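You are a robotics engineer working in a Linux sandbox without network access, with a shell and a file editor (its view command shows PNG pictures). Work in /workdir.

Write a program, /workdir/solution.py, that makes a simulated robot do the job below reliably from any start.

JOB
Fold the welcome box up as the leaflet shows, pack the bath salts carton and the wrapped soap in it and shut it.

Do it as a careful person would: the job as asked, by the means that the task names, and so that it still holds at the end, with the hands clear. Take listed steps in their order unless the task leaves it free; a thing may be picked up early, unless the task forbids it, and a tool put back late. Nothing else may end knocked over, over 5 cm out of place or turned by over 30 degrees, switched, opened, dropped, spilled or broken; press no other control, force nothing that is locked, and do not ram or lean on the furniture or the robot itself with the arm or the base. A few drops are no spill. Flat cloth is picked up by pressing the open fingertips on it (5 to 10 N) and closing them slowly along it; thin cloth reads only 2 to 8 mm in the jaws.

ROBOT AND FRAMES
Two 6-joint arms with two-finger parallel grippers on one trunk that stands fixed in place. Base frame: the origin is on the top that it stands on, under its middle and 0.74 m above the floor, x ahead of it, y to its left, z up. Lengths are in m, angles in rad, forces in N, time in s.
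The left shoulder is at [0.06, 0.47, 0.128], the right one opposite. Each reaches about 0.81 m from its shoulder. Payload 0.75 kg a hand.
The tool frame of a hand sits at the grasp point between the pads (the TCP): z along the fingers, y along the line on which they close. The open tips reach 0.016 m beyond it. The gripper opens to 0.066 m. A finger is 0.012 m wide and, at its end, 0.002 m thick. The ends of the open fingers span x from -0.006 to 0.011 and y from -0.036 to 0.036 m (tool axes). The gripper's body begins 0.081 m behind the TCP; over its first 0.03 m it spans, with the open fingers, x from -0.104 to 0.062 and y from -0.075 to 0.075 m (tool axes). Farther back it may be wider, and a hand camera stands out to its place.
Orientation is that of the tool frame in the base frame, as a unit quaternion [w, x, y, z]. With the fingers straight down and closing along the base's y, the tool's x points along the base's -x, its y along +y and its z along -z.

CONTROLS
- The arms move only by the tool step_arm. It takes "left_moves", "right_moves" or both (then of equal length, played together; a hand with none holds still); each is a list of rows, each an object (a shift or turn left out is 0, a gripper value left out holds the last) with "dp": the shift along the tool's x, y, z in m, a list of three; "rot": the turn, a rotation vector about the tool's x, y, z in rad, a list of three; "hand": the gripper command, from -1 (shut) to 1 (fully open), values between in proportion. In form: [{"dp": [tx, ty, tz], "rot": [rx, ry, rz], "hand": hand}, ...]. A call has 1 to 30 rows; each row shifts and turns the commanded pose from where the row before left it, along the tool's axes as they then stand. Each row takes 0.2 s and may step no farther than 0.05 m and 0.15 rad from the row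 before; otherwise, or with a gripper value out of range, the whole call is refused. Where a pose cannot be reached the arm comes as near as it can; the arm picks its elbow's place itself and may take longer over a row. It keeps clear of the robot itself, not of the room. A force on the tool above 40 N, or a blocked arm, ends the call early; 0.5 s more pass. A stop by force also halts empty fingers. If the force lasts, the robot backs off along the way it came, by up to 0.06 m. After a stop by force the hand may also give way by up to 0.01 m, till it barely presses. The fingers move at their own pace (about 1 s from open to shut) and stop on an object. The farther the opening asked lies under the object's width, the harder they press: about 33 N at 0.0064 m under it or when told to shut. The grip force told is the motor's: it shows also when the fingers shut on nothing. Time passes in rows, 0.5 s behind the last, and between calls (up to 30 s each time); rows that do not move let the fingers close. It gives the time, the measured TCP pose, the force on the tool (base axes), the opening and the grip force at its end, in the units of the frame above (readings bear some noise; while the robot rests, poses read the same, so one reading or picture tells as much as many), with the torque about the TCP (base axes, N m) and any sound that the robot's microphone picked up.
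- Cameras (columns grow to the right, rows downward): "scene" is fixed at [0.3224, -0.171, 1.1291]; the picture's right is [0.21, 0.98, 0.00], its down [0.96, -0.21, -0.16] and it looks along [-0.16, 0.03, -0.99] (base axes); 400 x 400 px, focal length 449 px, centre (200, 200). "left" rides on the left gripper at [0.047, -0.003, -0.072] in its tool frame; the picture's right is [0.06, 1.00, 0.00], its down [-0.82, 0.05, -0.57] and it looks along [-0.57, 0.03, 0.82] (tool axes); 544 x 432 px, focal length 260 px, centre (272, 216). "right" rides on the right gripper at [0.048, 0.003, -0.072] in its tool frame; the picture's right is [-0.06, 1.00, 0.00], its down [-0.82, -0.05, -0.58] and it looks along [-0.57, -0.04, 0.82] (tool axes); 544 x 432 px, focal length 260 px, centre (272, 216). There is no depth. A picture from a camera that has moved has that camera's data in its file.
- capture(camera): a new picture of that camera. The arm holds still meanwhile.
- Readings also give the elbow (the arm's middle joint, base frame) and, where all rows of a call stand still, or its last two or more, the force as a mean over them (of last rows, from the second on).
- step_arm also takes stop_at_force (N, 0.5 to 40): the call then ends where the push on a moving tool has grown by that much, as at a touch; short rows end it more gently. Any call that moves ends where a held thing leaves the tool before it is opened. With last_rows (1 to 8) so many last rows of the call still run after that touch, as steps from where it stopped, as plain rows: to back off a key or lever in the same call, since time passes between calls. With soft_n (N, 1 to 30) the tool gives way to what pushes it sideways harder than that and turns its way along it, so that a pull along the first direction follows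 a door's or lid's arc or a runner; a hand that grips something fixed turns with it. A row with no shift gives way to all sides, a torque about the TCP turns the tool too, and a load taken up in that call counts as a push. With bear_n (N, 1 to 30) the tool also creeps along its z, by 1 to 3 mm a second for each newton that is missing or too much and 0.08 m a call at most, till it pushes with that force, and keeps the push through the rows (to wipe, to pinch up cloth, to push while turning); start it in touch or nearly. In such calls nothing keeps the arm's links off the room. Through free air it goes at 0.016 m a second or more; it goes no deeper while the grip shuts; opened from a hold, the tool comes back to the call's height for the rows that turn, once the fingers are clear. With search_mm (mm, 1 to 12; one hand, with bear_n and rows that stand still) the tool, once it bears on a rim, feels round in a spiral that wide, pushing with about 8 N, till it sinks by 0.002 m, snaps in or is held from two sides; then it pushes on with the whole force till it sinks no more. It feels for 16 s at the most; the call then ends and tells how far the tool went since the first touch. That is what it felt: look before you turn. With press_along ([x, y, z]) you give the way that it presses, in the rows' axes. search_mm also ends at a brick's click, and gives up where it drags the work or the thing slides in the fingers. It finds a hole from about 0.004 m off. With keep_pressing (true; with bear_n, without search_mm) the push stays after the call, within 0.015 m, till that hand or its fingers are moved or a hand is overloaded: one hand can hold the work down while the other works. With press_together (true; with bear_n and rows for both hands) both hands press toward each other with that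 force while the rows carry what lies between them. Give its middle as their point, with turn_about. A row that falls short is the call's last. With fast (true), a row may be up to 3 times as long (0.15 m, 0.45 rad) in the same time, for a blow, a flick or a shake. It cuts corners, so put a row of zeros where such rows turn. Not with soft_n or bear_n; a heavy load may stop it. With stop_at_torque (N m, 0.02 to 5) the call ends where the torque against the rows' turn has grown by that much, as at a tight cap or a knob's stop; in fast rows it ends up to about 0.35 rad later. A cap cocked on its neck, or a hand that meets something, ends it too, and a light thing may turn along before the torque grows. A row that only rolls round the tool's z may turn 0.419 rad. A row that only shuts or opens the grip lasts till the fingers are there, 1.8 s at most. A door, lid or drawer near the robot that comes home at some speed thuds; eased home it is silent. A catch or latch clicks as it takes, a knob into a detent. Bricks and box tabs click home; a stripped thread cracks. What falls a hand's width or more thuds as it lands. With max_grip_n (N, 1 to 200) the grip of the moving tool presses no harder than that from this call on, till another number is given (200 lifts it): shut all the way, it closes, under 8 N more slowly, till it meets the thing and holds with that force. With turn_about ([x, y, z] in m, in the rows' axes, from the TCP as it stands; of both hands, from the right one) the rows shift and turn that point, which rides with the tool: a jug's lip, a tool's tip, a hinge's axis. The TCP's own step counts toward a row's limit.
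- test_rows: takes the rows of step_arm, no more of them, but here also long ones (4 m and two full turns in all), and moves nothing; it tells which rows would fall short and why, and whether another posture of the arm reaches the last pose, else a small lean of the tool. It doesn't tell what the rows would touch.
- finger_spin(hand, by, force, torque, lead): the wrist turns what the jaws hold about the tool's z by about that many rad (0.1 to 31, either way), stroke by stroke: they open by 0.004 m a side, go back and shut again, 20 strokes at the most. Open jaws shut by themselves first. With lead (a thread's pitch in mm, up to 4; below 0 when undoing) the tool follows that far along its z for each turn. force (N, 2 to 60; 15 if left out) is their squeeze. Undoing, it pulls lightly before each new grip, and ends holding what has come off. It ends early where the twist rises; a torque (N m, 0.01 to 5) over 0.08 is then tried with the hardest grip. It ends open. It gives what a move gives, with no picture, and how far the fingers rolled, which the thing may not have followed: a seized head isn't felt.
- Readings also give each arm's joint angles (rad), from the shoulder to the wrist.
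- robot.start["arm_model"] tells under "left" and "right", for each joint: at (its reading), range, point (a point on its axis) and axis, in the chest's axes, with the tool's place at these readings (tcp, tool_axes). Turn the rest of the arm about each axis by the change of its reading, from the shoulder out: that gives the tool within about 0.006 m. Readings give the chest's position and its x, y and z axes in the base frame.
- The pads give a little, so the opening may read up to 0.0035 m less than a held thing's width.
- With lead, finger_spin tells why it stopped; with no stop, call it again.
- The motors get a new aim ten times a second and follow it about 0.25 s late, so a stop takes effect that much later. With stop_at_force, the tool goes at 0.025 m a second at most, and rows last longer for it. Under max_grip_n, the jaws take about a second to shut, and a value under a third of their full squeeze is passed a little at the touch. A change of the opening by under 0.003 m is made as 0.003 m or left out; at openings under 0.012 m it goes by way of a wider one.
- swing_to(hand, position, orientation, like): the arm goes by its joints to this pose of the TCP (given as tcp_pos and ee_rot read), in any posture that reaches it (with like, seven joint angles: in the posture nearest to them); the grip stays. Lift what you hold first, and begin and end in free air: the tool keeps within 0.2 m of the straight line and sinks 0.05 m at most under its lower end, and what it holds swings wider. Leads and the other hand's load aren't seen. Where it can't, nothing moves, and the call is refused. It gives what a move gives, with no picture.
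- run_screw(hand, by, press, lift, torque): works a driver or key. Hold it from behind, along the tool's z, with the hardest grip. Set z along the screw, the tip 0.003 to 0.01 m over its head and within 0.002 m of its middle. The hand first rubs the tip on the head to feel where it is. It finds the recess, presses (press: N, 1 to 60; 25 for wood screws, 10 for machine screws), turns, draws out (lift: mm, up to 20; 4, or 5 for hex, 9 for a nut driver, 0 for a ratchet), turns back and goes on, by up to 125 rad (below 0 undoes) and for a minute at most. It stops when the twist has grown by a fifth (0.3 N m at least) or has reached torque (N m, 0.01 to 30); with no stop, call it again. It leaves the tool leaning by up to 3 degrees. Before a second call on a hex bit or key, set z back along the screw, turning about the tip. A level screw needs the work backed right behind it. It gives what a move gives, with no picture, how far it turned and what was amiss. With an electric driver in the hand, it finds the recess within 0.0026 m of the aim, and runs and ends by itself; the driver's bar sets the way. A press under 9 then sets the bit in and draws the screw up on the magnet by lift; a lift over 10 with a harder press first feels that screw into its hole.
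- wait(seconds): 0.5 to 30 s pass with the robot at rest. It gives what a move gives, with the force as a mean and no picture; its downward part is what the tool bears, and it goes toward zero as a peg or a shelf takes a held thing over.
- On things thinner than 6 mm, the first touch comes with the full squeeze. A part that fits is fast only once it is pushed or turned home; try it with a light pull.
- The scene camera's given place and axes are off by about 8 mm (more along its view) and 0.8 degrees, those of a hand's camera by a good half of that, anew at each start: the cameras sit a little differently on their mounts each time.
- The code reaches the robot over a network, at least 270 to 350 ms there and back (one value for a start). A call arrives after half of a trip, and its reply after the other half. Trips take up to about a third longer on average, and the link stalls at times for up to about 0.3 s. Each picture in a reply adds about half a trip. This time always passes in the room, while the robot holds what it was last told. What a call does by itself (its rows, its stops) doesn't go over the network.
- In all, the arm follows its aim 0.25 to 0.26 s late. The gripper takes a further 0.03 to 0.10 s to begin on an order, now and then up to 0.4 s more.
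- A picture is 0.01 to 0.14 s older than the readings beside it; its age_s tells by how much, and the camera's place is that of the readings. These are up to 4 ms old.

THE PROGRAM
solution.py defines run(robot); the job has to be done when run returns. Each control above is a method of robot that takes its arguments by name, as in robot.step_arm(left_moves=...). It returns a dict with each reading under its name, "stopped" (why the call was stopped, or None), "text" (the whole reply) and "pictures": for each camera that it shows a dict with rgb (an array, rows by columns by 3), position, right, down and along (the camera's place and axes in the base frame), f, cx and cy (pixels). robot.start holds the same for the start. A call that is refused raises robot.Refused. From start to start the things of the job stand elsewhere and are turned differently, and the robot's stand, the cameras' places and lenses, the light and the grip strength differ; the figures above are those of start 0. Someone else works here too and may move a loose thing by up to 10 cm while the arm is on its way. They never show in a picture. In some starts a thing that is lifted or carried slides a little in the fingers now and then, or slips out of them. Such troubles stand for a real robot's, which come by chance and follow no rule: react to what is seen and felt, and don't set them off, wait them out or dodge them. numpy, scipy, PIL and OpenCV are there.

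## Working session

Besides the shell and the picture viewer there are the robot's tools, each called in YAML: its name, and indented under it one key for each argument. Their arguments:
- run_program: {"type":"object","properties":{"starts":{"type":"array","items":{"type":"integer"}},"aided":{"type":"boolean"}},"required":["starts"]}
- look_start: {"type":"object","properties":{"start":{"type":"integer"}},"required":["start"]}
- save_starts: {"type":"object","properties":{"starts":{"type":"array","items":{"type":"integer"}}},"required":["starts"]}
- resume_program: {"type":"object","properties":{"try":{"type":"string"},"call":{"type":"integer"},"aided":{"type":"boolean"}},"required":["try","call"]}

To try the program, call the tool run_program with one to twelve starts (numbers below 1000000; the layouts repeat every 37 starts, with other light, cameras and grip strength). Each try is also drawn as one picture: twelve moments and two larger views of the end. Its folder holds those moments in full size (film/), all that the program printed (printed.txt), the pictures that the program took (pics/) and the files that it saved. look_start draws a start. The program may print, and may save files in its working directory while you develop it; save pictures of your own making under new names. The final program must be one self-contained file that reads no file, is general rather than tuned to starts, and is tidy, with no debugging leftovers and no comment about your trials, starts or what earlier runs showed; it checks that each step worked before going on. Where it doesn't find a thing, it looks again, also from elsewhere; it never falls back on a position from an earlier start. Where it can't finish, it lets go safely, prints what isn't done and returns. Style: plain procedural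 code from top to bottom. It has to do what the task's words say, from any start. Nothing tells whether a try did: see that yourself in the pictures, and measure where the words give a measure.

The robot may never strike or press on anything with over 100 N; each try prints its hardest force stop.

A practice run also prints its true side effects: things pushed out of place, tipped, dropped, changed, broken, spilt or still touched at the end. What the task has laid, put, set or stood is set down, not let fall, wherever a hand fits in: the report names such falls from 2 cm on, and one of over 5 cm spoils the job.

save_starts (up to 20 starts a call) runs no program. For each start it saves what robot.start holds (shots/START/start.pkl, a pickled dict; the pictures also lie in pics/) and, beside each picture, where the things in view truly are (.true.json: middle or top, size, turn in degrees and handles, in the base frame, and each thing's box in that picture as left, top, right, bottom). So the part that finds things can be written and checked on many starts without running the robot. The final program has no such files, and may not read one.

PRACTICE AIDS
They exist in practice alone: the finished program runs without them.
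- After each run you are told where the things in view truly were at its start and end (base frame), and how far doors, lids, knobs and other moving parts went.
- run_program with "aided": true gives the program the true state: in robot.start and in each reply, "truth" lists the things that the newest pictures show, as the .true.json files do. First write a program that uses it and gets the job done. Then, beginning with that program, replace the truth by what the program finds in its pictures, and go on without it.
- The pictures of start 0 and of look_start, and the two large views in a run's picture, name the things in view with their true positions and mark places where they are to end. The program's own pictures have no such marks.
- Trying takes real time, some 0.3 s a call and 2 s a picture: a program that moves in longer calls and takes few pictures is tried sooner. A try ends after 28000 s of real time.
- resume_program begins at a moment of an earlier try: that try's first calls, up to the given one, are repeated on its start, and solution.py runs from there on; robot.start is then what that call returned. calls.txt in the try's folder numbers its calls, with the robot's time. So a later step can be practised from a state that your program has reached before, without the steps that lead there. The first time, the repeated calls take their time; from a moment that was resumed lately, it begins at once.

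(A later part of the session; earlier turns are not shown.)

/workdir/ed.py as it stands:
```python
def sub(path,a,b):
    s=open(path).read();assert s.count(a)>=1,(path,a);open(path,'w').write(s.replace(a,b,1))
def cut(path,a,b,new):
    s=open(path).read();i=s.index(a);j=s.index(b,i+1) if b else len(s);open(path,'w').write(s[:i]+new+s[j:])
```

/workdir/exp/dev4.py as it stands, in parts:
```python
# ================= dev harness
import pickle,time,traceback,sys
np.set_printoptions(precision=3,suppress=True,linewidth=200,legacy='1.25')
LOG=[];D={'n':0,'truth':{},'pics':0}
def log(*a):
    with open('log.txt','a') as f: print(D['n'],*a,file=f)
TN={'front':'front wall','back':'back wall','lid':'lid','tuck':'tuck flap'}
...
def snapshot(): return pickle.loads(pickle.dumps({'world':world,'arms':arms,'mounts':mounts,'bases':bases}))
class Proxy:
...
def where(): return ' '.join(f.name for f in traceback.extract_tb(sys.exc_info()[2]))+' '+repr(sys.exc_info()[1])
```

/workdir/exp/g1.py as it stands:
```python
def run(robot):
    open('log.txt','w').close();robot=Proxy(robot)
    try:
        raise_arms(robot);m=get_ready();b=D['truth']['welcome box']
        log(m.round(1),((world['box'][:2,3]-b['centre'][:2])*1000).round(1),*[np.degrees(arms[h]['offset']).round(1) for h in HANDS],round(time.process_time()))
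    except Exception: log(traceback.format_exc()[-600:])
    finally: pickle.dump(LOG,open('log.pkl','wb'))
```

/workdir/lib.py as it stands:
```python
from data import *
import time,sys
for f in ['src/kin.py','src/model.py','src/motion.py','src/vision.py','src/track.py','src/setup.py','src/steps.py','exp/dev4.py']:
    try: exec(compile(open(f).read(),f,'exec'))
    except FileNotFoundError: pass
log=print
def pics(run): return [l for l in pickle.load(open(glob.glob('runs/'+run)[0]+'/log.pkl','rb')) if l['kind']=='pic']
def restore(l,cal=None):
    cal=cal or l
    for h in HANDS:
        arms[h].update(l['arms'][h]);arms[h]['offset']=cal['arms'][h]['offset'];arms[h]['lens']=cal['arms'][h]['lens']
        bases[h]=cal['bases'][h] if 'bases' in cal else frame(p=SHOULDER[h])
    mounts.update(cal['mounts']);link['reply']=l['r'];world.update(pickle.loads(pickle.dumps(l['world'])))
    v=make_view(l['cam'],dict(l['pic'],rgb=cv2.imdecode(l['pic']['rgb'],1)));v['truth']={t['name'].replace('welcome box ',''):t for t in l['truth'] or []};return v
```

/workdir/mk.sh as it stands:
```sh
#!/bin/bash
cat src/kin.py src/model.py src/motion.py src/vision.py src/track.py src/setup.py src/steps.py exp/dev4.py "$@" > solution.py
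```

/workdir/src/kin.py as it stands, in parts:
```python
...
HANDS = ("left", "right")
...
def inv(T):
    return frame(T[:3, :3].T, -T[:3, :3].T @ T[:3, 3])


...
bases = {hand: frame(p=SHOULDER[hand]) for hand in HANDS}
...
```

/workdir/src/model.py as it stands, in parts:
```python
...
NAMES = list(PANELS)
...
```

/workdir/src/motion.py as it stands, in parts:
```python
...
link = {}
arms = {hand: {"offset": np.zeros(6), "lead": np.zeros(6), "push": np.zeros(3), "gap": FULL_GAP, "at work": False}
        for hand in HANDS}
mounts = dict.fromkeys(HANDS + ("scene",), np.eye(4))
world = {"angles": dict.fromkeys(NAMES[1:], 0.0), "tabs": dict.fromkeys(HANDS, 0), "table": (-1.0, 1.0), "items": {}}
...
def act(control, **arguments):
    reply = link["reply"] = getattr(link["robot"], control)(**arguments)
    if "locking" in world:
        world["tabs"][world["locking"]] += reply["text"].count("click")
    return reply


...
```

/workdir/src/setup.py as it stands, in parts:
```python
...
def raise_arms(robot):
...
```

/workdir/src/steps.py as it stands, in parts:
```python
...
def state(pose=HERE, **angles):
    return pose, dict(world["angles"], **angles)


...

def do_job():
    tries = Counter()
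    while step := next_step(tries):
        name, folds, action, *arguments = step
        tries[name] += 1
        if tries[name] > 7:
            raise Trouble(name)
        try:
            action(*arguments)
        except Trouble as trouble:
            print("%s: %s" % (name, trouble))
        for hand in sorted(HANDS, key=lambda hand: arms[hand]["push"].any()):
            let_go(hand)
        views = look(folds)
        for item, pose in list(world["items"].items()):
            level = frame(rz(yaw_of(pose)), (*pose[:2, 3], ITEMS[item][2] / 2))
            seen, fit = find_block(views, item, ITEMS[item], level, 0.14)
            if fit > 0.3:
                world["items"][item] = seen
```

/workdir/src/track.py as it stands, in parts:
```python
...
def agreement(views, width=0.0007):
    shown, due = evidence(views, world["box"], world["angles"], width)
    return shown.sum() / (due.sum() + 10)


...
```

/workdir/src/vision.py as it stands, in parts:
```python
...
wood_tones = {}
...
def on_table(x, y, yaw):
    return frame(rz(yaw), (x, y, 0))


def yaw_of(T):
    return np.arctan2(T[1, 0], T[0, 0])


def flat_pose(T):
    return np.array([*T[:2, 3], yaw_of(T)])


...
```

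```bash
cd /workdir && python3 - <<'E'
from ed import *
cut('exp/dev4.py','def run(robot):',None,'''SH=lambda k:k.replace('front ear','fe').replace('back ear','be').replace('outer','o').replace('inner','i').replace('rim','r').replace('wing','w').replace('front','F').replace('back','B').replace('lid','L').replace('tuck','T')
def true_box():
    b=D['truth'].get('welcome box');return None if b is None else on_table(*b['centre'][:2],np.radians(b['yaw']))
def report(views,worked=()):
    B=true_box();a=world['angles'];s='  look %.2f (%.0f,%.0f,%.0f)'%(agreement(views),*world['box'][:2,3]*1000,np.degrees(yaw_of(world['box'])))
    if B is not None and 'OFF' in D:
        E=inv(D['OFF']@B)@world['box'];s+=' err(%.0f,%.0f,%.0f)'%(*E[:2,3]*1000,np.degrees(yaw_of(E)))
    for k in NAMES[1:]:
        t=D['truth'].get(TN[k]);fresh=t is not None and t['n']>=D['n']-3
        if k in worked or abs(a[k]-D.get('last',{}).get(k,0))>4 or fresh and abs(t['now']-a[k])>4: s+=' %s=%.0f'%(SH(k),a[k])+('/%.0f'%t['now'] if fresh else '')
    D['last']=dict(a);log(s)
_look=look
def look(worked=(),*a,**k):
    v=_look(worked,*a,**k);report(v,worked);return v
_next=next_step
def next_step(tries):
    LOG.append({'kind':'step','n':D['n'],'tries':dict(tries),'wood':dict(wood_tones),'OFF':D.get('OFF'),**snapshot()})
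    s=_next(tries);D['tag']=s[0] if s else 'end';LOG[-1]['tag']=D['tag']
    log('#%d'%(sum(l['kind']=='step' for l in LOG)-1),D['tag'],*[x for x in (s or [])[3:] if isinstance(x,str)],'t=%.0f cpu=%.0f'%(link['reply']['time'],time.process_time()))
    pickle.dump(LOG,open('log.pkl','wb'))
    if s and (STOP(s,tries)): raise KeyboardInterrupt
    return s
STOP=lambda s,tries:tries[s[0]]>=3
STATE=None
_print=print
def print(*a): _print(*a);log('  PRINT',*a,where() if sys.exc_info()[0] else '')
_ready=get_ready
def get_ready():
    _ready();B=true_box()
    if B is not None: D['OFF']=world['box']@inv(B)
    log('ready',flat_pose(world['box']),'edge %.3f'%world['edge'],{k[0]:flat_pose(v) for k,v in world['items'].items()})
def run(robot):
    open('log.txt','w').close();robot=Proxy(robot)
    try:
        if STATE:
            import base64,zlib
            S=pickle.loads(zlib.decompress(base64.b64decode(STATE)));link.update(robot=robot,reply=robot.start);D['n']=S['n']
            if S['OFF'] is not None: D['OFF']=S['OFF']
            world.update(S['world']);mounts.update(S['mounts']);bases.update(S['bases']);wood_tones.update(S['wood'])
            for h in HANDS: arms[h].update(S['arms'][h])
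            act('wait',seconds=0.5)
            main(Counter(S['tries']))
        else:
            raise_arms(robot);get_ready();main(Counter())
    except KeyboardInterrupt: log('stopped')
    except Exception: log(traceback.format_exc()[-700:])
    finally: pickle.dump(LOG,open('log.pkl','wb'))
def main(tries): do_job(tries)
''')
sub('src/steps.py','''def do_job():
    tries = Counter()
''','''def do_job(tries):
''')
E
cat > rs.py <<'E'
# rs.py RUNGLOB step -> exp/state.py ; prints the call to resume at
import sys,pickle,glob,zlib,base64
d=glob.glob('runs/'+sys.argv[1]+'*')[0];L=[l for l in pickle.load(open(d+'/log.pkl','rb')) if l['kind']=='step'];S=L[int(sys.argv[2])]
open('exp/state.py','w').write('\nSTATE=%r\n'%base64.b64encode(zlib.compress(pickle.dumps(S))));print(d,S['tag'],'call',S['n'])
E
cat > lg.sh <<'E'
#!/bin/bash
# lg.sh RUNPREFIX [lines]
r=${1:-$(ls runs | tail -1 | cut -c1-3)}; for d in runs/$r*; do echo "== $d"; cut -c1-220 $d/log.txt | tail -${2:-80}; done
E
./mk.sh && python3 -c "import solution" && ls runs | tail -8; cat runs/054_start12/calls.txt | head -5
```

```text
052_start12
053_start12
054_start1
054_start12
054_start3
054_start30
054_start33
054_start9
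1 1.3 s step_arm
2 3.1 s swing_to
3 4.7 s step_arm
4 6.6 s swing_to
5 7.0 s captureTraceback (most recent call last):
  File "<stdin>", line 2, in <module>
  File "/workdir/ed.py", line 4, in cut
    s=open(path).read();i=s.index(a);j=s.index(b,i+1) if b else len(s);open(path,'w').write(s[:i]+new+s[j:])
                          ~~~~~~~^^^
ValueError: substring not found
```

```bash
cd /workdir && cat >> exp/dev4.py <<'E'
SH=lambda k:k.replace('front ear','fe').replace('back ear','be').replace('outer','o').replace('inner','i').replace('rim','r').replace('wing','w').replace('front','F').replace('back','B').replace('lid','L').replace('tuck','T')
def true_box():
    b=D['truth'].get('welcome box');return None if b is None else on_table(*b['centre'][:2],np.radians(b['yaw']))
def report(views,worked=()):
    B=true_box();a=world['angles'];s='  look %.2f (%.0f,%.0f,%.0f)'%(agreement(views),*world['box'][:2,3]*1000,np.degrees(yaw_of(world['box'])))
    if B is not None and 'OFF' in D:
        E=inv(D['OFF']@B)@world['box'];s+=' err(%.0f,%.0f,%.0f)'%(*E[:2,3]*1000,np.degrees(yaw_of(E)))
    for k in NAMES[1:]:
        t=D['truth'].get(TN[k]);fresh=t is not None and t['n']>=D['n']-3
        if k in worked or abs(a[k]-D.get('last',{}).get(k,0))>4 or fresh and abs(t['now']-a[k])>4: s+=' %s=%.0f'%(SH(k),a[k])+('/%.0f'%t['now'] if fresh else '')
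    D['last']=dict(a);log(s)
STOP=lambda s,tries:tries[s[0]]>=3
STATE=None
def instrument():
    global look,next_step,print,get_ready
    _look=look;_next=next_step;_ready=get_ready
    import builtins
    def look(worked=(),*a,**k):
        v=_look(worked,*a,**k);report(v,worked);return v
    def next_step(tries):
        LOG.append({'kind':'step','n':D['n'],'tries':dict(tries),'wood':dict(wood_tones),'OFF':D.get('OFF'),**snapshot()})
        s=_next(tries);D['tag']=s[0] if s else 'end';LOG[-1]['tag']=D['tag']
        log('#%d'%(sum(l['kind']=='step' for l in LOG)-1),D['tag'],*[x for x in (s or [])[3:] if isinstance(x,str)],'t=%.0f cpu=%.0f p%d'%(link['reply']['time'],time.process_time(),D['pics']))
        if s and (STOP(s,tries)): raise KeyboardInterrupt
        return s
    def print(*a): builtins.print(*a);log('  PRINT',*a,where()[:-len(repr(sys.exc_info()[1]))] if sys.exc_info()[0] else '')
    def get_ready():
        _ready();B=true_box()
        if B is not None: D['OFF']=world['box']@inv(B)
        log('ready',flat_pose(world['box']),'edge %.3f'%world['edge'],{k[0]:flat_pose(v) for k,v in world['items'].items()})
def run(robot):
    open('log.txt','w').close();robot=Proxy(robot);instrument()
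    try:
        if STATE:
            import base64,zlib
            S=pickle.loads(zlib.decompress(base64.b64decode(STATE)));link.update(robot=robot,reply=robot.start);D['n']=S['n']
            if S['OFF'] is not None: D['OFF']=S['OFF']
            world.update(S['world']);mounts.update(S['mounts']);bases.update(S['bases']);wood_tones.update(S['wood'])
            for h in HANDS: arms[h].update(S['arms'][h])
            act('wait',seconds=0.5)
            main(Counter(S['tries']))
        else:
            raise_arms(robot);get_ready();main(Counter())
    except KeyboardInterrupt: log('stopped')
    except Exception: log(traceback.format_exc()[-700:])
    finally: pickle.dump(LOG,open('log.pkl','wb'))
def main(tries): do_job(tries)
E
python3 - <<'E'
from ed import *
sub('src/steps.py','''def do_job():
    tries = Counter()
''','''def do_job(tries):
''')
sub('dry.py',"SH={","SN={");sub('dry.py',"SH.get","SN.get")
E
./mk.sh && python3 -c "import solution"
```

```text
(no output)
```

run_program:
  starts: [12,4,9]
  aided: true

```text
start 12: the program crashed; ended at 84 s after 54 calls; force stops 0; side effects: none; picture: runs/055_start12/film.png
truly, at the start (base frame, m): welcome box middle [0.215, 0.034, 0.001], turned 98.0 degrees; bath salts carton middle [0.115, -0.314, 0.009], turned -32.0 degrees; welcome box inside top [0.212, 0.034, 0.002], turned 98.0 degrees; wrapped soap middle [0.015, -0.176, 0.009], turned -127.0 degrees; welcome box left inner wall middle [0.24, -0.14, 0.001], turned to 0.0 degrees (shut 90.0, open 0.0); welcome box left wall top middle [0.236, -0.11, 0.001], turned to 0.0 degrees (shut 90.0, open 0.0); welcome box left outer wall middle [0.231, -0.079, 0.001], turned to -0.0 degrees (shut 90.0, open 0.0); welcome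 box right inner wall middle [0.191, 0.208, 0.001], turned to 0.0 degrees (shut 90.0, open 0.0); welcome box left front ear middle [0.313, -0.061, 0.001], turned to -0.0 degrees (shut 90.0, open 0.0); welcome box right front ear middle [0.283, 0.153, 0.001], turned to -0.0 degrees (shut 90.0, open 0.0); welcome box left back ear middle [0.148, -0.084, 0.001], turned to 0.0 degrees (shut 90.0, open 0.0); welcome box right wall top middle [0.195, 0.178, 0.001], turned to 0.0 degrees (shut 90.0, open 0.0)
truly, at the end (base frame, m): welcome box middle [0.215, 0.034, 0.001], turned 98.0 degrees; bath salts carton middle [0.115, -0.314, 0.009], turned -32.0 degrees; welcome box inside top [0.212, 0.034, 0.002], turned 98.0 degrees; wrapped soap middle [0.015, -0.176, 0.009], turned -127.0 degrees; welcome box right inner wall middle [0.191, 0.208, 0.001], turned to 0.0 degrees (shut 90.0, open 0.0); welcome box right wall top middle [0.195, 0.178, 0.001], turned to 0.0 degrees (shut 90.0, open 0.0); welcome box right outer wall middle [0.2, 0.148, 0.001], turned to -0.0 degrees (shut 90.0, open 0.0); welcome box right front ear middle [0.283, 0.153, 0.001], turned to -0.0 degrees (shut 90.0, open 0.0); welcome box left inner wall middle [0.24, -0.14, 0.001], turned to 0.0 degrees (shut 90.0, open 0.0); welcome box left wall top middle [0.236, -0.11, 0.001], turned to 0.0 degrees (shut 90.0, open 0.0); welcome box right back ear middle [0.118, 0.13, 0.001], turned to 0.0 degrees (shut 90.0, open 0.0); welcome box left outer wall middle [0.231, -0.079, 0.001], turned to -0.0 degrees (shut 90.0, open 0.0); welcome box left back ear middle [0.148, -0.084, 0.001], turned to 0.0 degrees (shut 90.0, open 0.0); welcome box left front ear middle [0.313, -0.061, 0.001], turned to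 -0.0 degrees (shut 90.0, open 0.0); welcome box front wall middle [0.299, 0.046, 0.001], turned to 0.0 degrees (shut 90.0, open 0.0); welcome box left lid wing middle [0.061, -0.087, 0.001], turned to 0.0 degrees (shut 90.0, open 0.0)
truly, parts that move: welcome box left inner wall turns from 90 (shut) to 0 (open) degrees: 0 at the start, 0 to 0 on the way, 0 at the end; welcome box left wall top turns from 90 (shut) to 0 (open) degrees: 0 at the start, 0 to 0 on the way, 0 at the end; welcome box left outer wall turns from 90 (shut) to 0 (open) degrees: -0 at the start, -0 to -0 on the way, -0 at the end; welcome box right inner wall turns from 90 (shut) to 0 (open) degrees: 0 at the start, 0 to 0 on the way, 0 at the end; welcome box left front ear turns from 90 (shut) to 0 (open) degrees: -0 at the start, -0 to -0 on the way, -0 at the end; welcome box right front ear turns from 90 (shut) to 0 (open) degrees: -0 at the start, -0 to -0 on the way, -0 at the end; welcome box left back ear turns from 90 (shut) to 0 (open) degrees: 0 at the start, 0 to 0 on the way, 0 at the end; welcome box right wall top turns from 90 (shut) to 0 (open) degrees: 0 at the start, 0 to 0 on the way, 0 at the end
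Traceback (most recent call last):
  File "solution.py", line 1843, in run
    raise_arms(robot);get_ready();main(Counter())
                      ~~~~~~~~~^^
  File "solution.py", line 1830, in get_ready
    log('ready',flat_pose(world['box']),'edge %.3f'%world['edge'],{k[0]:flat_pose(v) for k,v in world['items'].items()})
    ~~~^^^^^^^^^^^^^^^^^^^^^^^^^^^^^^^^^^^^^^^^^^^^^^^^^^^^^^^^^^^^^^^^^^^^^^^^^^^^^^^^^^^^^^^^^^^^^^^^^^^^^^^^^^^^^^^^^
  File "solution.py", line 1775, in log
    with open('log.txt','a') as f: print(D['n'],*a,file=f)
                                   ~~~~~^^^^^^^^^^^^^^^^^^
TypeError: print() got an unexpected keyword argument 'file'

During handling of the above exception, another exception occurred:

Traceback (most recent call last):
  File "solution.py", line 1845, in run
    except Exception: log(traceback.format_exc()[-700:])
                      ~~~^^^^^^^^^^^^^^^^^^^^^^^^^^^^^^^
  File "solution.py", line 1775, in log
    with open('log.txt','a') as f: print(D['n'],*a,file=f)
                                   ~~~~~^^^^^^^^^^^^^^^^^^
TypeError: print() got an unexpected keyword argument 'file'

start 4: the program crashed; ended at 95 s after 64 calls; force stops 0; side effects: none; picture: runs/055_start4/film.png
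truly, at the start (base frame, m): welcome box middle [0.295, 0.079, 0.001], turned 103.0 degrees; bath salts carton middle [0.171, -0.272, 0.009], turned 99.0 degrees; welcome box inside top [0.291, 0.078, 0.002], turned 103.0 degrees; wrapped soap middle [0.032, -0.105, 0.009], turned 119.0 degrees; welcome box front wall middle [0.377, 0.098, 0.001], turned to 0.0 degrees (shut 90.0, open 0.0); welcome box left inner wall middle [0.335, -0.092, 0.001], turned to 0.0 degrees (shut 90.0, open 0.0); welcome box left front ear middle [0.401, -0.007, 0.001], turned to -0.0 degrees (shut 90.0, open 0.0); welcome box left wall top middle [0.328, -0.062, 0.001], turned to 0.0 degrees (shut 90.0, open 0.0); welcome box left outer wall middle [0.321, -0.032, 0.001], turned to -0.0 degrees (shut 90.0, open 0.0); welcome box back wall middle [0.213, 0.06, 0.001], turned to -0.0 degrees (shut 90.0, open 0.0); welcome box left back ear middle [0.239, -0.045, 0.001], turned to 0.0 degrees (shut 90.0, open 0.0); welcome box right front ear middle [0.352, 0.203, 0.001], turned to -0.0 degrees (shut 90.0, open 0.0); welcome box right outer wall middle [0.269, 0.191, 0.001], turned to -0.0 degrees (shut 90.0, open 0.0); welcome box right wall top middle [0.262, 0.221, 0.001], turned to 0.0 degrees (shut 90.0, open 0.0); welcome box right back ear middle [0.19, 0.166, 0.001], turned to 0.0 degrees (shut 90.0, open 0.0); welcome box left lid wing middle [0.152, -0.056, 0.001], turned to 0.0 degrees (shut 90.0, open 0.0)
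truly, at the end (base frame, m): welcome box middle [0.295, 0.079, 0.001], turned 103.0 degrees; bath salts carton middle [0.171, -0.272, 0.009], turned 99.0 degrees; welcome box inside top [0.291, 0.078, 0.002], turned 103.0 degrees; wrapped soap middle [0.032, -0.105, 0.009], turned 119.0 degrees; welcome box right inner wall middle [0.256, 0.25, 0.001], turned to 0.0 degrees (shut 90.0, open 0.0); welcome box right wall top middle [0.262, 0.221, 0.001], turned to 0.0 degrees (shut 90.0, open 0.0); welcome box right outer wall middle [0.269, 0.191, 0.001], turned to -0.0 degrees (shut 90.0, open 0.0); welcome box right back ear middle [0.19, 0.166, 0.001], turned to 0.0 degrees (shut 90.0, open 0.0); welcome box right front ear middle [0.352, 0.203, 0.001], turned to -0.0 degrees (shut 90.0, open 0.0); welcome box right lid wing middle [0.108, 0.137, 0.001], turned to 0.0 degrees (shut 90.0, open 0.0); welcome box left inner wall middle [0.335, -0.092, 0.001], turned to 0.0 degrees (shut 90.0, open 0.0); welcome box back wall middle [0.213, 0.06, 0.001], turned to -0.0 degrees (shut 90.0, open 0.0); welcome box left lid wing middle [0.152, -0.056, 0.001], turned to 0.0 degrees (shut 90.0, open 0.0); welcome box left back ear middle [0.239, -0.045, 0.001], turned to 0.0 degrees (shut 90.0, open 0.0); welcome box left wall top middle [0.328, -0.062, 0.001], turned to 0.0 degrees (shut 90.0, open 0.0); welcome box front wall middle [0.377, 0.098, 0.001], turned to 0.0 degrees (shut 90.0, open 0.0)
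truly, parts that move: welcome box front wall turns from 90 (shut) to 0 (open) degrees: 0 at the start, 0 to 0 on the way, 0 at the end; welcome box left inner wall turns from 90 (shut) to 0 (open) degrees: 0 at the start, 0 to 0 on the way, 0 at the end; welcome box left front ear turns from 90 (shut) to 0 (open) degrees: -0 at the start, -0 to -0 on the way, -0 at the end; welcome box left wall top turns from 90 (shut) to 0 (open) degrees: 0 at the start, 0 to 0 on the way, 0 at the end; welcome box left outer wall turns from 90 (shut) to 0 (open) degrees: -0 at the start, -0 to -0 on the way, -0 at the end; welcome box back wall turns from 90 (shut) to 0 (open) degrees: -0 at the start, -0 to -0 on the way, -0 at the end; welcome box left back ear turns from 90 (shut) to 0 (open) degrees: 0 at the start, 0 to 0 on the way, 0 at the end; welcome box right front ear turns from 90 (shut) to 0 (open) degrees: -0 at the start, -0 to -0 on the way, -0 at the end
Traceback (most recent call last):
  File "solution.py", line 1843, in run
    raise_arms(robot);get_ready();main(Counter())
                      ~~~~~~~~~^^
  File "solution.py", line 1830, in get_ready
    log('ready',flat_pose(world['box']),'edge %.3f'%world['edge'],{k[0]:flat_pose(v) for k,v in world['items'].items()})
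    ~~~^^^^^^^^^^^^^^^^^^^^^^^^^^^^^^^^^^^^^^^^^^^^^^^^^^^^^^^^^^^^^^^^^^^^^^^^^^^^^^^^^^^^^^^^^^^^^^^^^^^^^^^^^^^^^^^^^
  File "solution.py", line 1775, in log
    with open('log.txt','a') as f: print(D['n'],*a,file=f)
                                   ~~~~~^^^^^^^^^^^^^^^^^^
TypeError: print() got an unexpected keyword argument 'file'

During handling of the above exception, another exception occurred:

Traceback (most recent call last):
  File "solution.py", line 1845, in run
    except Exception: log(traceback.format_exc()[-700:])
                      ~~~^^^^^^^^^^^^^^^^^^^^^^^^^^^^^^^
  File "solution.py", line 1775, in log
    with open('log.txt','a') as f: print(D['n'],*a,file=f)
                                   ~~~~~^^^^^^^^^^^^^^^^^^
TypeError: print() got an unexpected keyword argument 'file'

start 9: the program crashed; ended at 91 s after 59 calls; force stops 0; side effects: none; picture: runs/055_start9/film.png
truly, at the start (base frame, m): welcome box middle [0.236, 0.016, 0.001], turned 90.0 degrees; bath salts carton middle [0.262, -0.17, 0.011], turned -15.0 degrees; welcome box inside top [0.232, 0.016, 0.002], turned 90.0 degrees; wrapped soap middle [0.053, -0.134, 0.01], turned 11.0 degrees; welcome box front wall middle [0.32, 0.016, 0.001], turned to 0.0 degrees (shut 90.0, open 0.0); welcome box right front ear middle [0.319, 0.124, 0.001], turned to -0.0 degrees (shut 90.0, open 0.0); welcome box left front ear middle [0.319, -0.092, 0.001], turned to -0.0 degrees (shut 90.0, open 0.0); welcome box right outer wall middle [0.236, 0.13, 0.001], turned to -0.0 degrees (shut 90.0, open 0.0); welcome box left outer wall middle [0.236, -0.099, 0.001], turned to -0.0 degrees (shut 90.0, open 0.0); welcome box right wall top middle [0.236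, 0.161, 0.001], turned to -0.0 degrees (shut 90.0, open 0.0); welcome box left wall top middle [0.236, -0.129, 0.001], turned to -0.0 degrees (shut 90.0, open 0.0); welcome box back wall middle [0.151, 0.016, 0.001], turned to -0.0 degrees (shut 90.0, open 0.0); welcome box right inner wall middle [0.236, 0.192, 0.001], turned to -0.0 degrees (shut 90.0, open 0.0); welcome box left inner wall middle [0.236, -0.16, 0.001], turned to -0.0 degrees (shut 90.0, open 0.0); welcome box right back ear middle [0.153, 0.124, 0.001], turned to 0.0 degrees (shut 90.0, open 0.0); welcome box left back ear middle [0.153, -0.092, 0.001], turned to 0.0 degrees (shut 90.0, open 0.0)
truly, at the end (base frame, m): welcome box middle [0.236, 0.016, 0.001], turned 90.0 degrees; bath salts carton middle [0.262, -0.17, 0.011], turned -15.0 degrees; welcome box inside top [0.232, 0.016, 0.002], turned 90.0 degrees; wrapped soap middle [0.053, -0.134, 0.01], turned 11.0 degrees; welcome box right inner wall middle [0.236, 0.192, 0.001], turned to -0.0 degrees (shut 90.0, open 0.0); welcome box right wall top middle [0.236, 0.161, 0.001], turned to -0.0 degrees (shut 90.0, open 0.0); welcome box left inner wall middle [0.236, -0.16, 0.001], turned to -0.0 degrees (shut 90.0, open 0.0); welcome box right outer wall middle [0.236, 0.13, 0.001], turned to -0.0 degrees (shut 90.0, open 0.0); welcome box left wall top middle [0.236, -0.129, 0.001], turned to -0.0 degrees (shut 90.0, open 0.0); welcome box right back ear middle [0.153, 0.124, 0.001], turned to 0.0 degrees (shut 90.0, open 0.0); welcome box right front ear middle [0.319, 0.124, 0.001], turned to -0.0 degrees (shut 90.0, open 0.0); welcome box left outer wall middle [0.236, -0.099, 0.001], turned to -0.0 degrees (shut 90.0, open 0.0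); welcome box left back ear middle [0.153, -0.092, 0.001], turned to 0.0 degrees (shut 90.0, open 0.0); welcome box left front ear middle [0.319, -0.092, 0.001], turned to -0.0 degrees (shut 90.0, open 0.0); welcome box right lid wing middle [0.066, 0.115, 0.001], turned to 0.0 degrees (shut 90.0, open 0.0); welcome box left lid wing middle [0.066, -0.083, 0.001], turned to -0.0 degrees (shut 90.0, open 0.0)
truly, parts that move: welcome box front wall turns from 90 (shut) to 0 (open) degrees: 0 at the start, 0 to 0 on the way, 0 at the end; welcome box right front ear turns from 90 (shut) to 0 (open) degrees: -0 at the start, -0 to -0 on the way, -0 at the end; welcome box left front ear turns from 90 (shut) to 0 (open) degrees: -0 at the start, -0 to -0 on the way, -0 at the end; welcome box right outer wall turns from 90 (shut) to 0 (open) degrees: -0 at the start, -0 to -0 on the way, -0 at the end; welcome box left outer wall turns from 90 (shut) to 0 (open) degrees: -0 at the start, -0 to -0 on the way, -0 at the end; welcome box right wall top turns from 90 (shut) to 0 (open) degrees: -0 at the start, -0 to -0 on the way, -0 at the end; welcome box left wall top turns from 90 (shut) to 0 (open) degrees: -0 at the start, -0 to -0 on the way, -0 at the end; welcome box back wall turns from 90 (shut) to 0 (open) degrees: -0 at the start, -0 to -0 on the way, -0 at the end
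Traceback (most recent call last):
  File "solution.py", line 1843, in run
    raise_arms(robot);get_ready();main(Counter())
                      ~~~~~~~~~^^
  File "solution.py", line 1830, in get_ready
    log('ready',flat_pose(world['box']),'edge %.3f'%world['edge'],{k[0]:flat_pose(v) for k,v in world['items'].items()})
    ~~~^^^^^^^^^^^^^^^^^^^^^^^^^^^^^^^^^^^^^^^^^^^^^^^^^^^^^^^^^^^^^^^^^^^^^^^^^^^^^^^^^^^^^^^^^^^^^^^^^^^^^^^^^^^^^^^^^
  File "solution.py", line 1775, in log
    with open('log.txt','a') as f: print(D['n'],*a,file=f)
                                   ~~~~~^^^^^^^^^^^^^^^^^^
TypeError: print() got an unexpected keyword argument 'file'

During handling of the above exception, another exception occurred:

Traceback (most recent call last):
  File "solution.py", line 1845, in run
    except Exception: log(traceback.format_exc()[-700:])
                      ~~~^^^^^^^^^^^^^^^^^^^^^^^^^^^^^^^
  File "solution.py", line 1775, in log
    with open('log.txt','a') as f: print(D['n'],*a,file=f)
                                   ~~~~~^^^^^^^^^^^^^^^^^^
TypeError: print() got an unexpected keyword argument 'file'
```

```bash
cd /workdir && python3 - <<'E'
from ed import *
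sub('exp/dev4.py',"as f: print(D['n']","as f: builtins.print(D['n']")
sub('exp/dev4.py',"import pickle,time,","import builtins,pickle,time,")
sub('exp/dev4.py',"    import builtins\n","")
E
./mk.sh && python3 -c "import solution"
```

```text
(no output)
```

run_program:
  starts: [12,9]
  aided: true

```text
start 12: the program ran to its end; ended at 806 s after 485 calls; force stops 2, the hardest at 42 N; side effects: none; picture: runs/056_start12/film.png
truly, at the start (base frame, m): welcome box middle [0.215, 0.034, 0.001], turned 98.0 degrees; bath salts carton middle [0.115, -0.314, 0.009], turned -32.0 degrees; welcome box inside top [0.212, 0.034, 0.002], turned 98.0 degrees; wrapped soap middle [0.015, -0.176, 0.009], turned -127.0 degrees; welcome box left inner wall middle [0.24, -0.14, 0.001], turned to 0.0 degrees (shut 90.0, open 0.0); welcome box left wall top middle [0.236, -0.11, 0.001], turned to 0.0 degrees (shut 90.0, open 0.0); welcome box left outer wall middle [0.231, -0.079, 0.001], turned to -0.0 degrees (shut 90.0, open 0.0); welcome box right inner wall middle [0.191, 0.208, 0.001], turned to 0.0 degrees (shut 90.0, open 0.0); welcome box left front ear middle [0.313, -0.061, 0.001], turned to -0.0 degrees (shut 90.0, open 0.0); welcome box right front ear middle [0.283, 0.153, 0.001], turned to -0.0 degrees (shut 90.0, open 0.0); welcome box left back ear middle [0.148, -0.084, 0.001], turned to 0.0 degrees (shut 90.0, open 0.0); welcome box right wall top middle [0.195, 0.178, 0.001], turned to 0.0 degrees (shut 90.0, open 0.0)
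truly, at the end (base frame, m): welcome box middle [0.269, -0.01, 0.001], turned 89.0 degrees; bath salts carton middle [0.115, -0.314, 0.009], turned -32.0 degrees; welcome box inside top [0.265, -0.01, 0.002], turned 89.0 degrees; wrapped soap middle [0.015, -0.176, 0.009], turned -127.0 degrees; welcome box right inner wall middle [0.272, 0.095, 0.071], turned to 5.1 degrees (shut 90.0, open 0.0); welcome box right wall top middle [0.272, 0.112, 0.045], turned to 71.5 degrees (shut 90.0, open 0.0); welcome box left front ear middle [0.299, -0.097, 0.028], turned to 83.3 degrees (shut 90.0, open 0.0); welcome box right front ear middle [0.303, 0.073, 0.028], turned to 87.4 degrees (shut 90.0, open 0.0); welcome box right outer wall middle [0.272, 0.095, 0.022], turned to 47.9 degrees (shut 90.0, open 0.0); welcome box right lid wing middle [0.168, 0.091, 0.103], turned to 0.4 degrees (shut 90.0, open 0.0); welcome box left lid wing middle [0.164, -0.107, 0.103], turned to 1.0 degrees (shut 90.0, open 0.0); welcome box left back ear middle [0.227, -0.093, 0.034], turned to 90.2 degrees (shut 90.0, open 0.0); welcome box left wall top middle [0.266, -0.156, 0.002], turned to 0.5 degrees (shut 90.0, open 0.0); welcome box right back ear middle [0.231, 0.075, 0.034], turned to 88.3 degrees (shut 90.0, open 0.0); welcome box left inner wall middle [0.265, -0.186, 0.002], turned to -0.0 degrees (shut 90.0, open 0.0); welcome box left outer wall middle [0.267, -0.125, 0.001], turned to 0.6 degrees (shut 90.0, open 0.0)
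truly, parts that move: welcome box left inner wall turns from 90 (shut) to 0 (open) degrees: 0 at the start, 0 to 0 on the way, -0 at the end; welcome box left wall top turns from 90 (shut) to 0 (open) degrees: 0 at the start, -0.1 to 0.6 on the way, 0.5 at the end; welcome box left outer wall turns from 90 (shut) to 0 (open) degrees: -0 at the start, -0.1 to 14.8 on the way, 0.6 at the end; welcome box right inner wall turns from 90 (shut) to 0 (open) degrees: 0 at the start, -18.3 to 73.6 on the way, 5.1 at the end; welcome box left front ear turns from 90 (shut) to 0 (open) degrees: -0 at the start, -25.5 to 146.6 on the way, 83.3 at the end; welcome box right front ear turns from 90 (shut) to 0 (open) degrees: -0 at the start, -25.5 to 146.6 on the way, 87.4 at the end; welcome box left back ear turns from 90 (shut) to 0 (open) degrees: 0 at the start, 0 to 156.3 on the way, 90.2 at the end; welcome box right wall top turns from 90 (shut) to 0 (open) degrees: 0 at the start, 0 to 129.4 on the way, 71.5 at the end
side wall+: stopped in row 2 (left hand): the force on the tool passed its limit at 42 N (the readings are from after the stop); the commanded pose is now the measured one
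side wall+: stopped in row 2 (left hand): the force on the tool passed its limit at 41 N (the readings are from after the stop); the commanded pose is now the measured one

start 9: the program ran to its end; ended at 187 s after 119 calls; force stops 0; side effects: none; picture: runs/056_start9/film.png
truly, at the start (base frame, m): welcome box middle [0.236, 0.016, 0.001], turned 90.0 degrees; bath salts carton middle [0.262, -0.17, 0.011], turned -15.0 degrees; welcome box inside top [0.232, 0.016, 0.002], turned 90.0 degrees; wrapped soap middle [0.053, -0.134, 0.01], turned 11.0 degrees; welcome box front wall middle [0.32, 0.016, 0.001], turned to 0.0 degrees (shut 90.0, open 0.0); welcome box right front ear middle [0.319, 0.124, 0.001], turned to -0.0 degrees (shut 90.0, open 0.0); welcome box left front ear middle [0.319, -0.092, 0.001], turned to -0.0 degrees (shut 90.0, open 0.0); welcome box right outer wall middle [0.236, 0.13, 0.001], turned to -0.0 degrees (shut 90.0, open 0.0); welcome box left outer wall middle [0.236, -0.099, 0.001], turned to -0.0 degrees (shut 90.0, open 0.0); welcome box right wall top middle [0.236, 0.161, 0.001], turned to -0.0 degrees (shut 90.0, open 0.0); welcome box left wall top middle [0.236, -0.129, 0.001], turned to -0.0 degrees (shut 90.0, open 0.0); welcome box back wall middle [0.151, 0.016, 0.001], turned to -0.0 degrees (shut 90.0, open 0.0); welcome box right inner wall middle [0.236, 0.192, 0.001], turned to -0.0 degrees (shut 90.0, open 0.0); welcome box left inner wall middle [0.236, -0.16, 0.001], turned to -0.0 degrees (shut 90.0, open 0.0); welcome box right back ear middle [0.153, 0.124, 0.001], turned to 0.0 degrees (shut 90.0, open 0.0); welcome box left back ear middle [0.153, -0.092, 0.001], turned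 to 0.0 degrees (shut 90.0, open 0.0)
truly, at the end (base frame, m): welcome box middle [0.361, 0.137, 0.001], turned 90.0 degrees; bath salts carton middle [0.262, -0.321, 0.009], turned -17.0 degrees; welcome box inside top [0.357, 0.138, 0.002], turned 90.0 degrees; wrapped soap middle [-0.009, -0.196, 0.009], turned 13.0 degrees; welcome box left wall top middle [0.36, -0.008, 0.001], turned to -0.0 degrees (shut 90.0, open 0.0); welcome box left inner wall middle [0.36, -0.038, 0.001], turned to 0.0 degrees (shut 90.0, open 0.0); welcome box left outer wall middle [0.36, 0.023, 0.001], turned to 0.0 degrees (shut 90.0, open 0.0); welcome box left front ear middle [0.443, 0.029, 0.001], turned to 0.3 degrees (shut 90.0, open 0.0); welcome box right front ear middle [0.445, 0.245, 0.001], turned to 0.2 degrees (shut 90.0, open 0.0); welcome box left back ear middle [0.277, 0.03, 0.001], turned to 0.4 degrees (shut 90.0, open 0.0); welcome box right inner wall middle [0.362, 0.313, 0.001], turned to 0.0 degrees (shut 90.0, open 0.0); welcome box right wall top middle [0.362, 0.283, 0.001], turned to 0.0 degrees (shut 90.0, open 0.0); welcome box right outer wall middle [0.362, 0.252, 0.001], turned to 0.0 degrees (shut 90.0, open 0.0); welcome box front wall middle [0.445, 0.137, 0.001], turned to 0.2 degrees (shut 90.0, open 0.0); welcome box back wall middle [0.276, 0.138, 0.001], turned to 0.0 degrees (shut 90.0, open 0.0); welcome box left lid wing middle [0.191, 0.04, 0.001], turned to 0.3 degrees (shut 90.0, open 0.0)
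truly, parts that move: welcome box front wall turns from 90 (shut) to 0 (open) degrees: 0 at the start, 0 to 0.2 on the way, 0.2 at the end; welcome box right front ear turns from 90 (shut) to 0 (open) degrees: -0 at the start, -0 to 0.2 on the way, 0.2 at the end; welcome box left front ear turns from 90 (shut) to 0 (open) degrees: -0 at the start, -0 to 0.3 on the way, 0.3 at the end; welcome box right outer wall turns from 90 (shut) to 0 (open) degrees: -0 at the start, -0 to -0 on the way, 0 at the end; welcome box left outer wall turns from 90 (shut) to 0 (open) degrees: -0 at the start, -0 to -0 on the way, 0 at the end; welcome box right wall top turns from 90 (shut) to 0 (open) degrees: -0 at the start, -0 to -0 on the way, 0 at the end; welcome box left wall top turns from 90 (shut) to 0 (open) degrees: -0 at the start, -0.1 to -0 on the way, -0 at the end; welcome box back wall turns from 90 (shut) to 0 (open) degrees: -0 at the start, -0 to -0 on the way, 0 at the end
```

```bash
cd /workdir && ./lg.sh
```

```text
== runs/056_start12
54 ready [0.216 0.035 1.707] edge 0.380 {'b': array([ 0.116, -0.311, -0.47 ]), 'w': array([ 0.013, -0.174,  0.969])}
54 #0 front wall up t=84 cpu=9 p19
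76   look 0.39 (318,160,99) err(6,-1,1) F=-10/0 T=5 be-=5/0 o-=5/-0
76 #1 front wall up t=119 cpu=12 p24
97   look 0.57 (328,187,98) err(-0,1,0) F=1/0 be+=1/0 be-=1/0
97 #2 front wall up t=150 cpu=15 p29
118   look 0.57 (328,187,98) err(-0,1,-0) F=56/55
118 #3 back wall up t=191 cpu=17 p34
152   look 0.54 (326,186,98) err(-1,1,-0) F=57 B=63
152 #4 box between the arms t=262 cpu=21 p39
169   look 0.53 (259,1,90) err(-0,1,0)
169 #5 front left t=294 cpu=24 p44
205   look 0.54 (258,-0,90) err(-1,0,0) F=91/90 fe+=-12/-10 fe-=-12/-10 r-=-4/0
205 #6 front ear+ left t=349 cpu=26 p49
237   look 0.54 (258,-2,90) err(-0,1,-0) fe+=81/83 r-=-4/1
237 #7 back ear+ left t=404 cpu=29 p54
265   look 0.55 (261,-5,88) err(-0,1,-0) be+=87/88
265 #8 front ear- right t=454 cpu=32 p59
297   look 0.55 (260,-4,88) err(-0,-0,1) fe-=83/83
297 #9 back ear- right t=510 cpu=35 p64
326   look 0.56 (263,-2,89) err(-1,0,1) be-=91/90
326 #10 side wall+ left t=560 cpu=37 p69
339   look 0.58 (263,-2,90) err(0,0,-0) B=92/92 T=4/0
375   FORCE left [-4.7, 9.5, 24.6]
407   look 0.57 (262,-2,91) err(-2,0,-0) B=71 L=-14 T=0 fe+=88/88 o+=50/51 r+=10/58 i+=90/40
407 #11 side wall+ left t=681 cpu=41 p77
431   FORCE left [-6.6, 11.5, 17.6]
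432   FORCE left [-10.2, 19.2, 27.2]
433   ! ['stopped in row 2 (left hand): the force on the tool passed its limit at 42 N (the readings']
433   PRINT side wall+: stopped in row 2 (left hand): the force on the tool passed its limit at 42 N (the readings are from after the stop); the commanded pose is now the measured one do_job fold_side work_card move 
446   look 0.56 (266,-6,90) err(-1,-0,0) o+=53/51 r+=-4/68 i+=79/5
446 #12 side wall+ left t=743 cpu=45 p82
470   FORCE left [-5.6, 11.1, 13.1]
471   FORCE left [-7.1, 16.0, 24.9]
472   ! ['stopped in row 2 (left hand): the force on the tool passed its limit at 41 N (the readings']
472   PRINT side wall+: stopped in row 2 (left hand): the force on the tool passed its limit at 41 N (the readings are from after the stop); the commanded pose is now the measured one do_job fold_side work_card move 
485   look 0.56 (270,-9,88) err(-1,-0,-0) o+=52/48 r+=-5/72 i+=80/5
485 #13 side wall+ left t=804 cpu=48 p87
485 stopped
== runs/056_start9
60 ready [0.238 0.017 1.568] edge 0.431 {'b': array([ 0.264, -0.169, -0.294]), 'w': array([ 0.053, -0.133,  0.176])}
60 #0 front wall up t=93 cpu=8 p19
78   look 0.53 (238,17,90) err(0,0,-0) F=0/0
78 #1 front wall up t=122 cpu=12 p24
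96   look 0.55 (238,16,90) err(-0,0,-0) F=-0/0
96 #2 front wall up t=151 cpu=16 p29
119   look 0.52 (363,140,90) err(2,-0,-0) F=2/0
119 #3 front wall up t=186 cpu=19 p34
119 stopped
```

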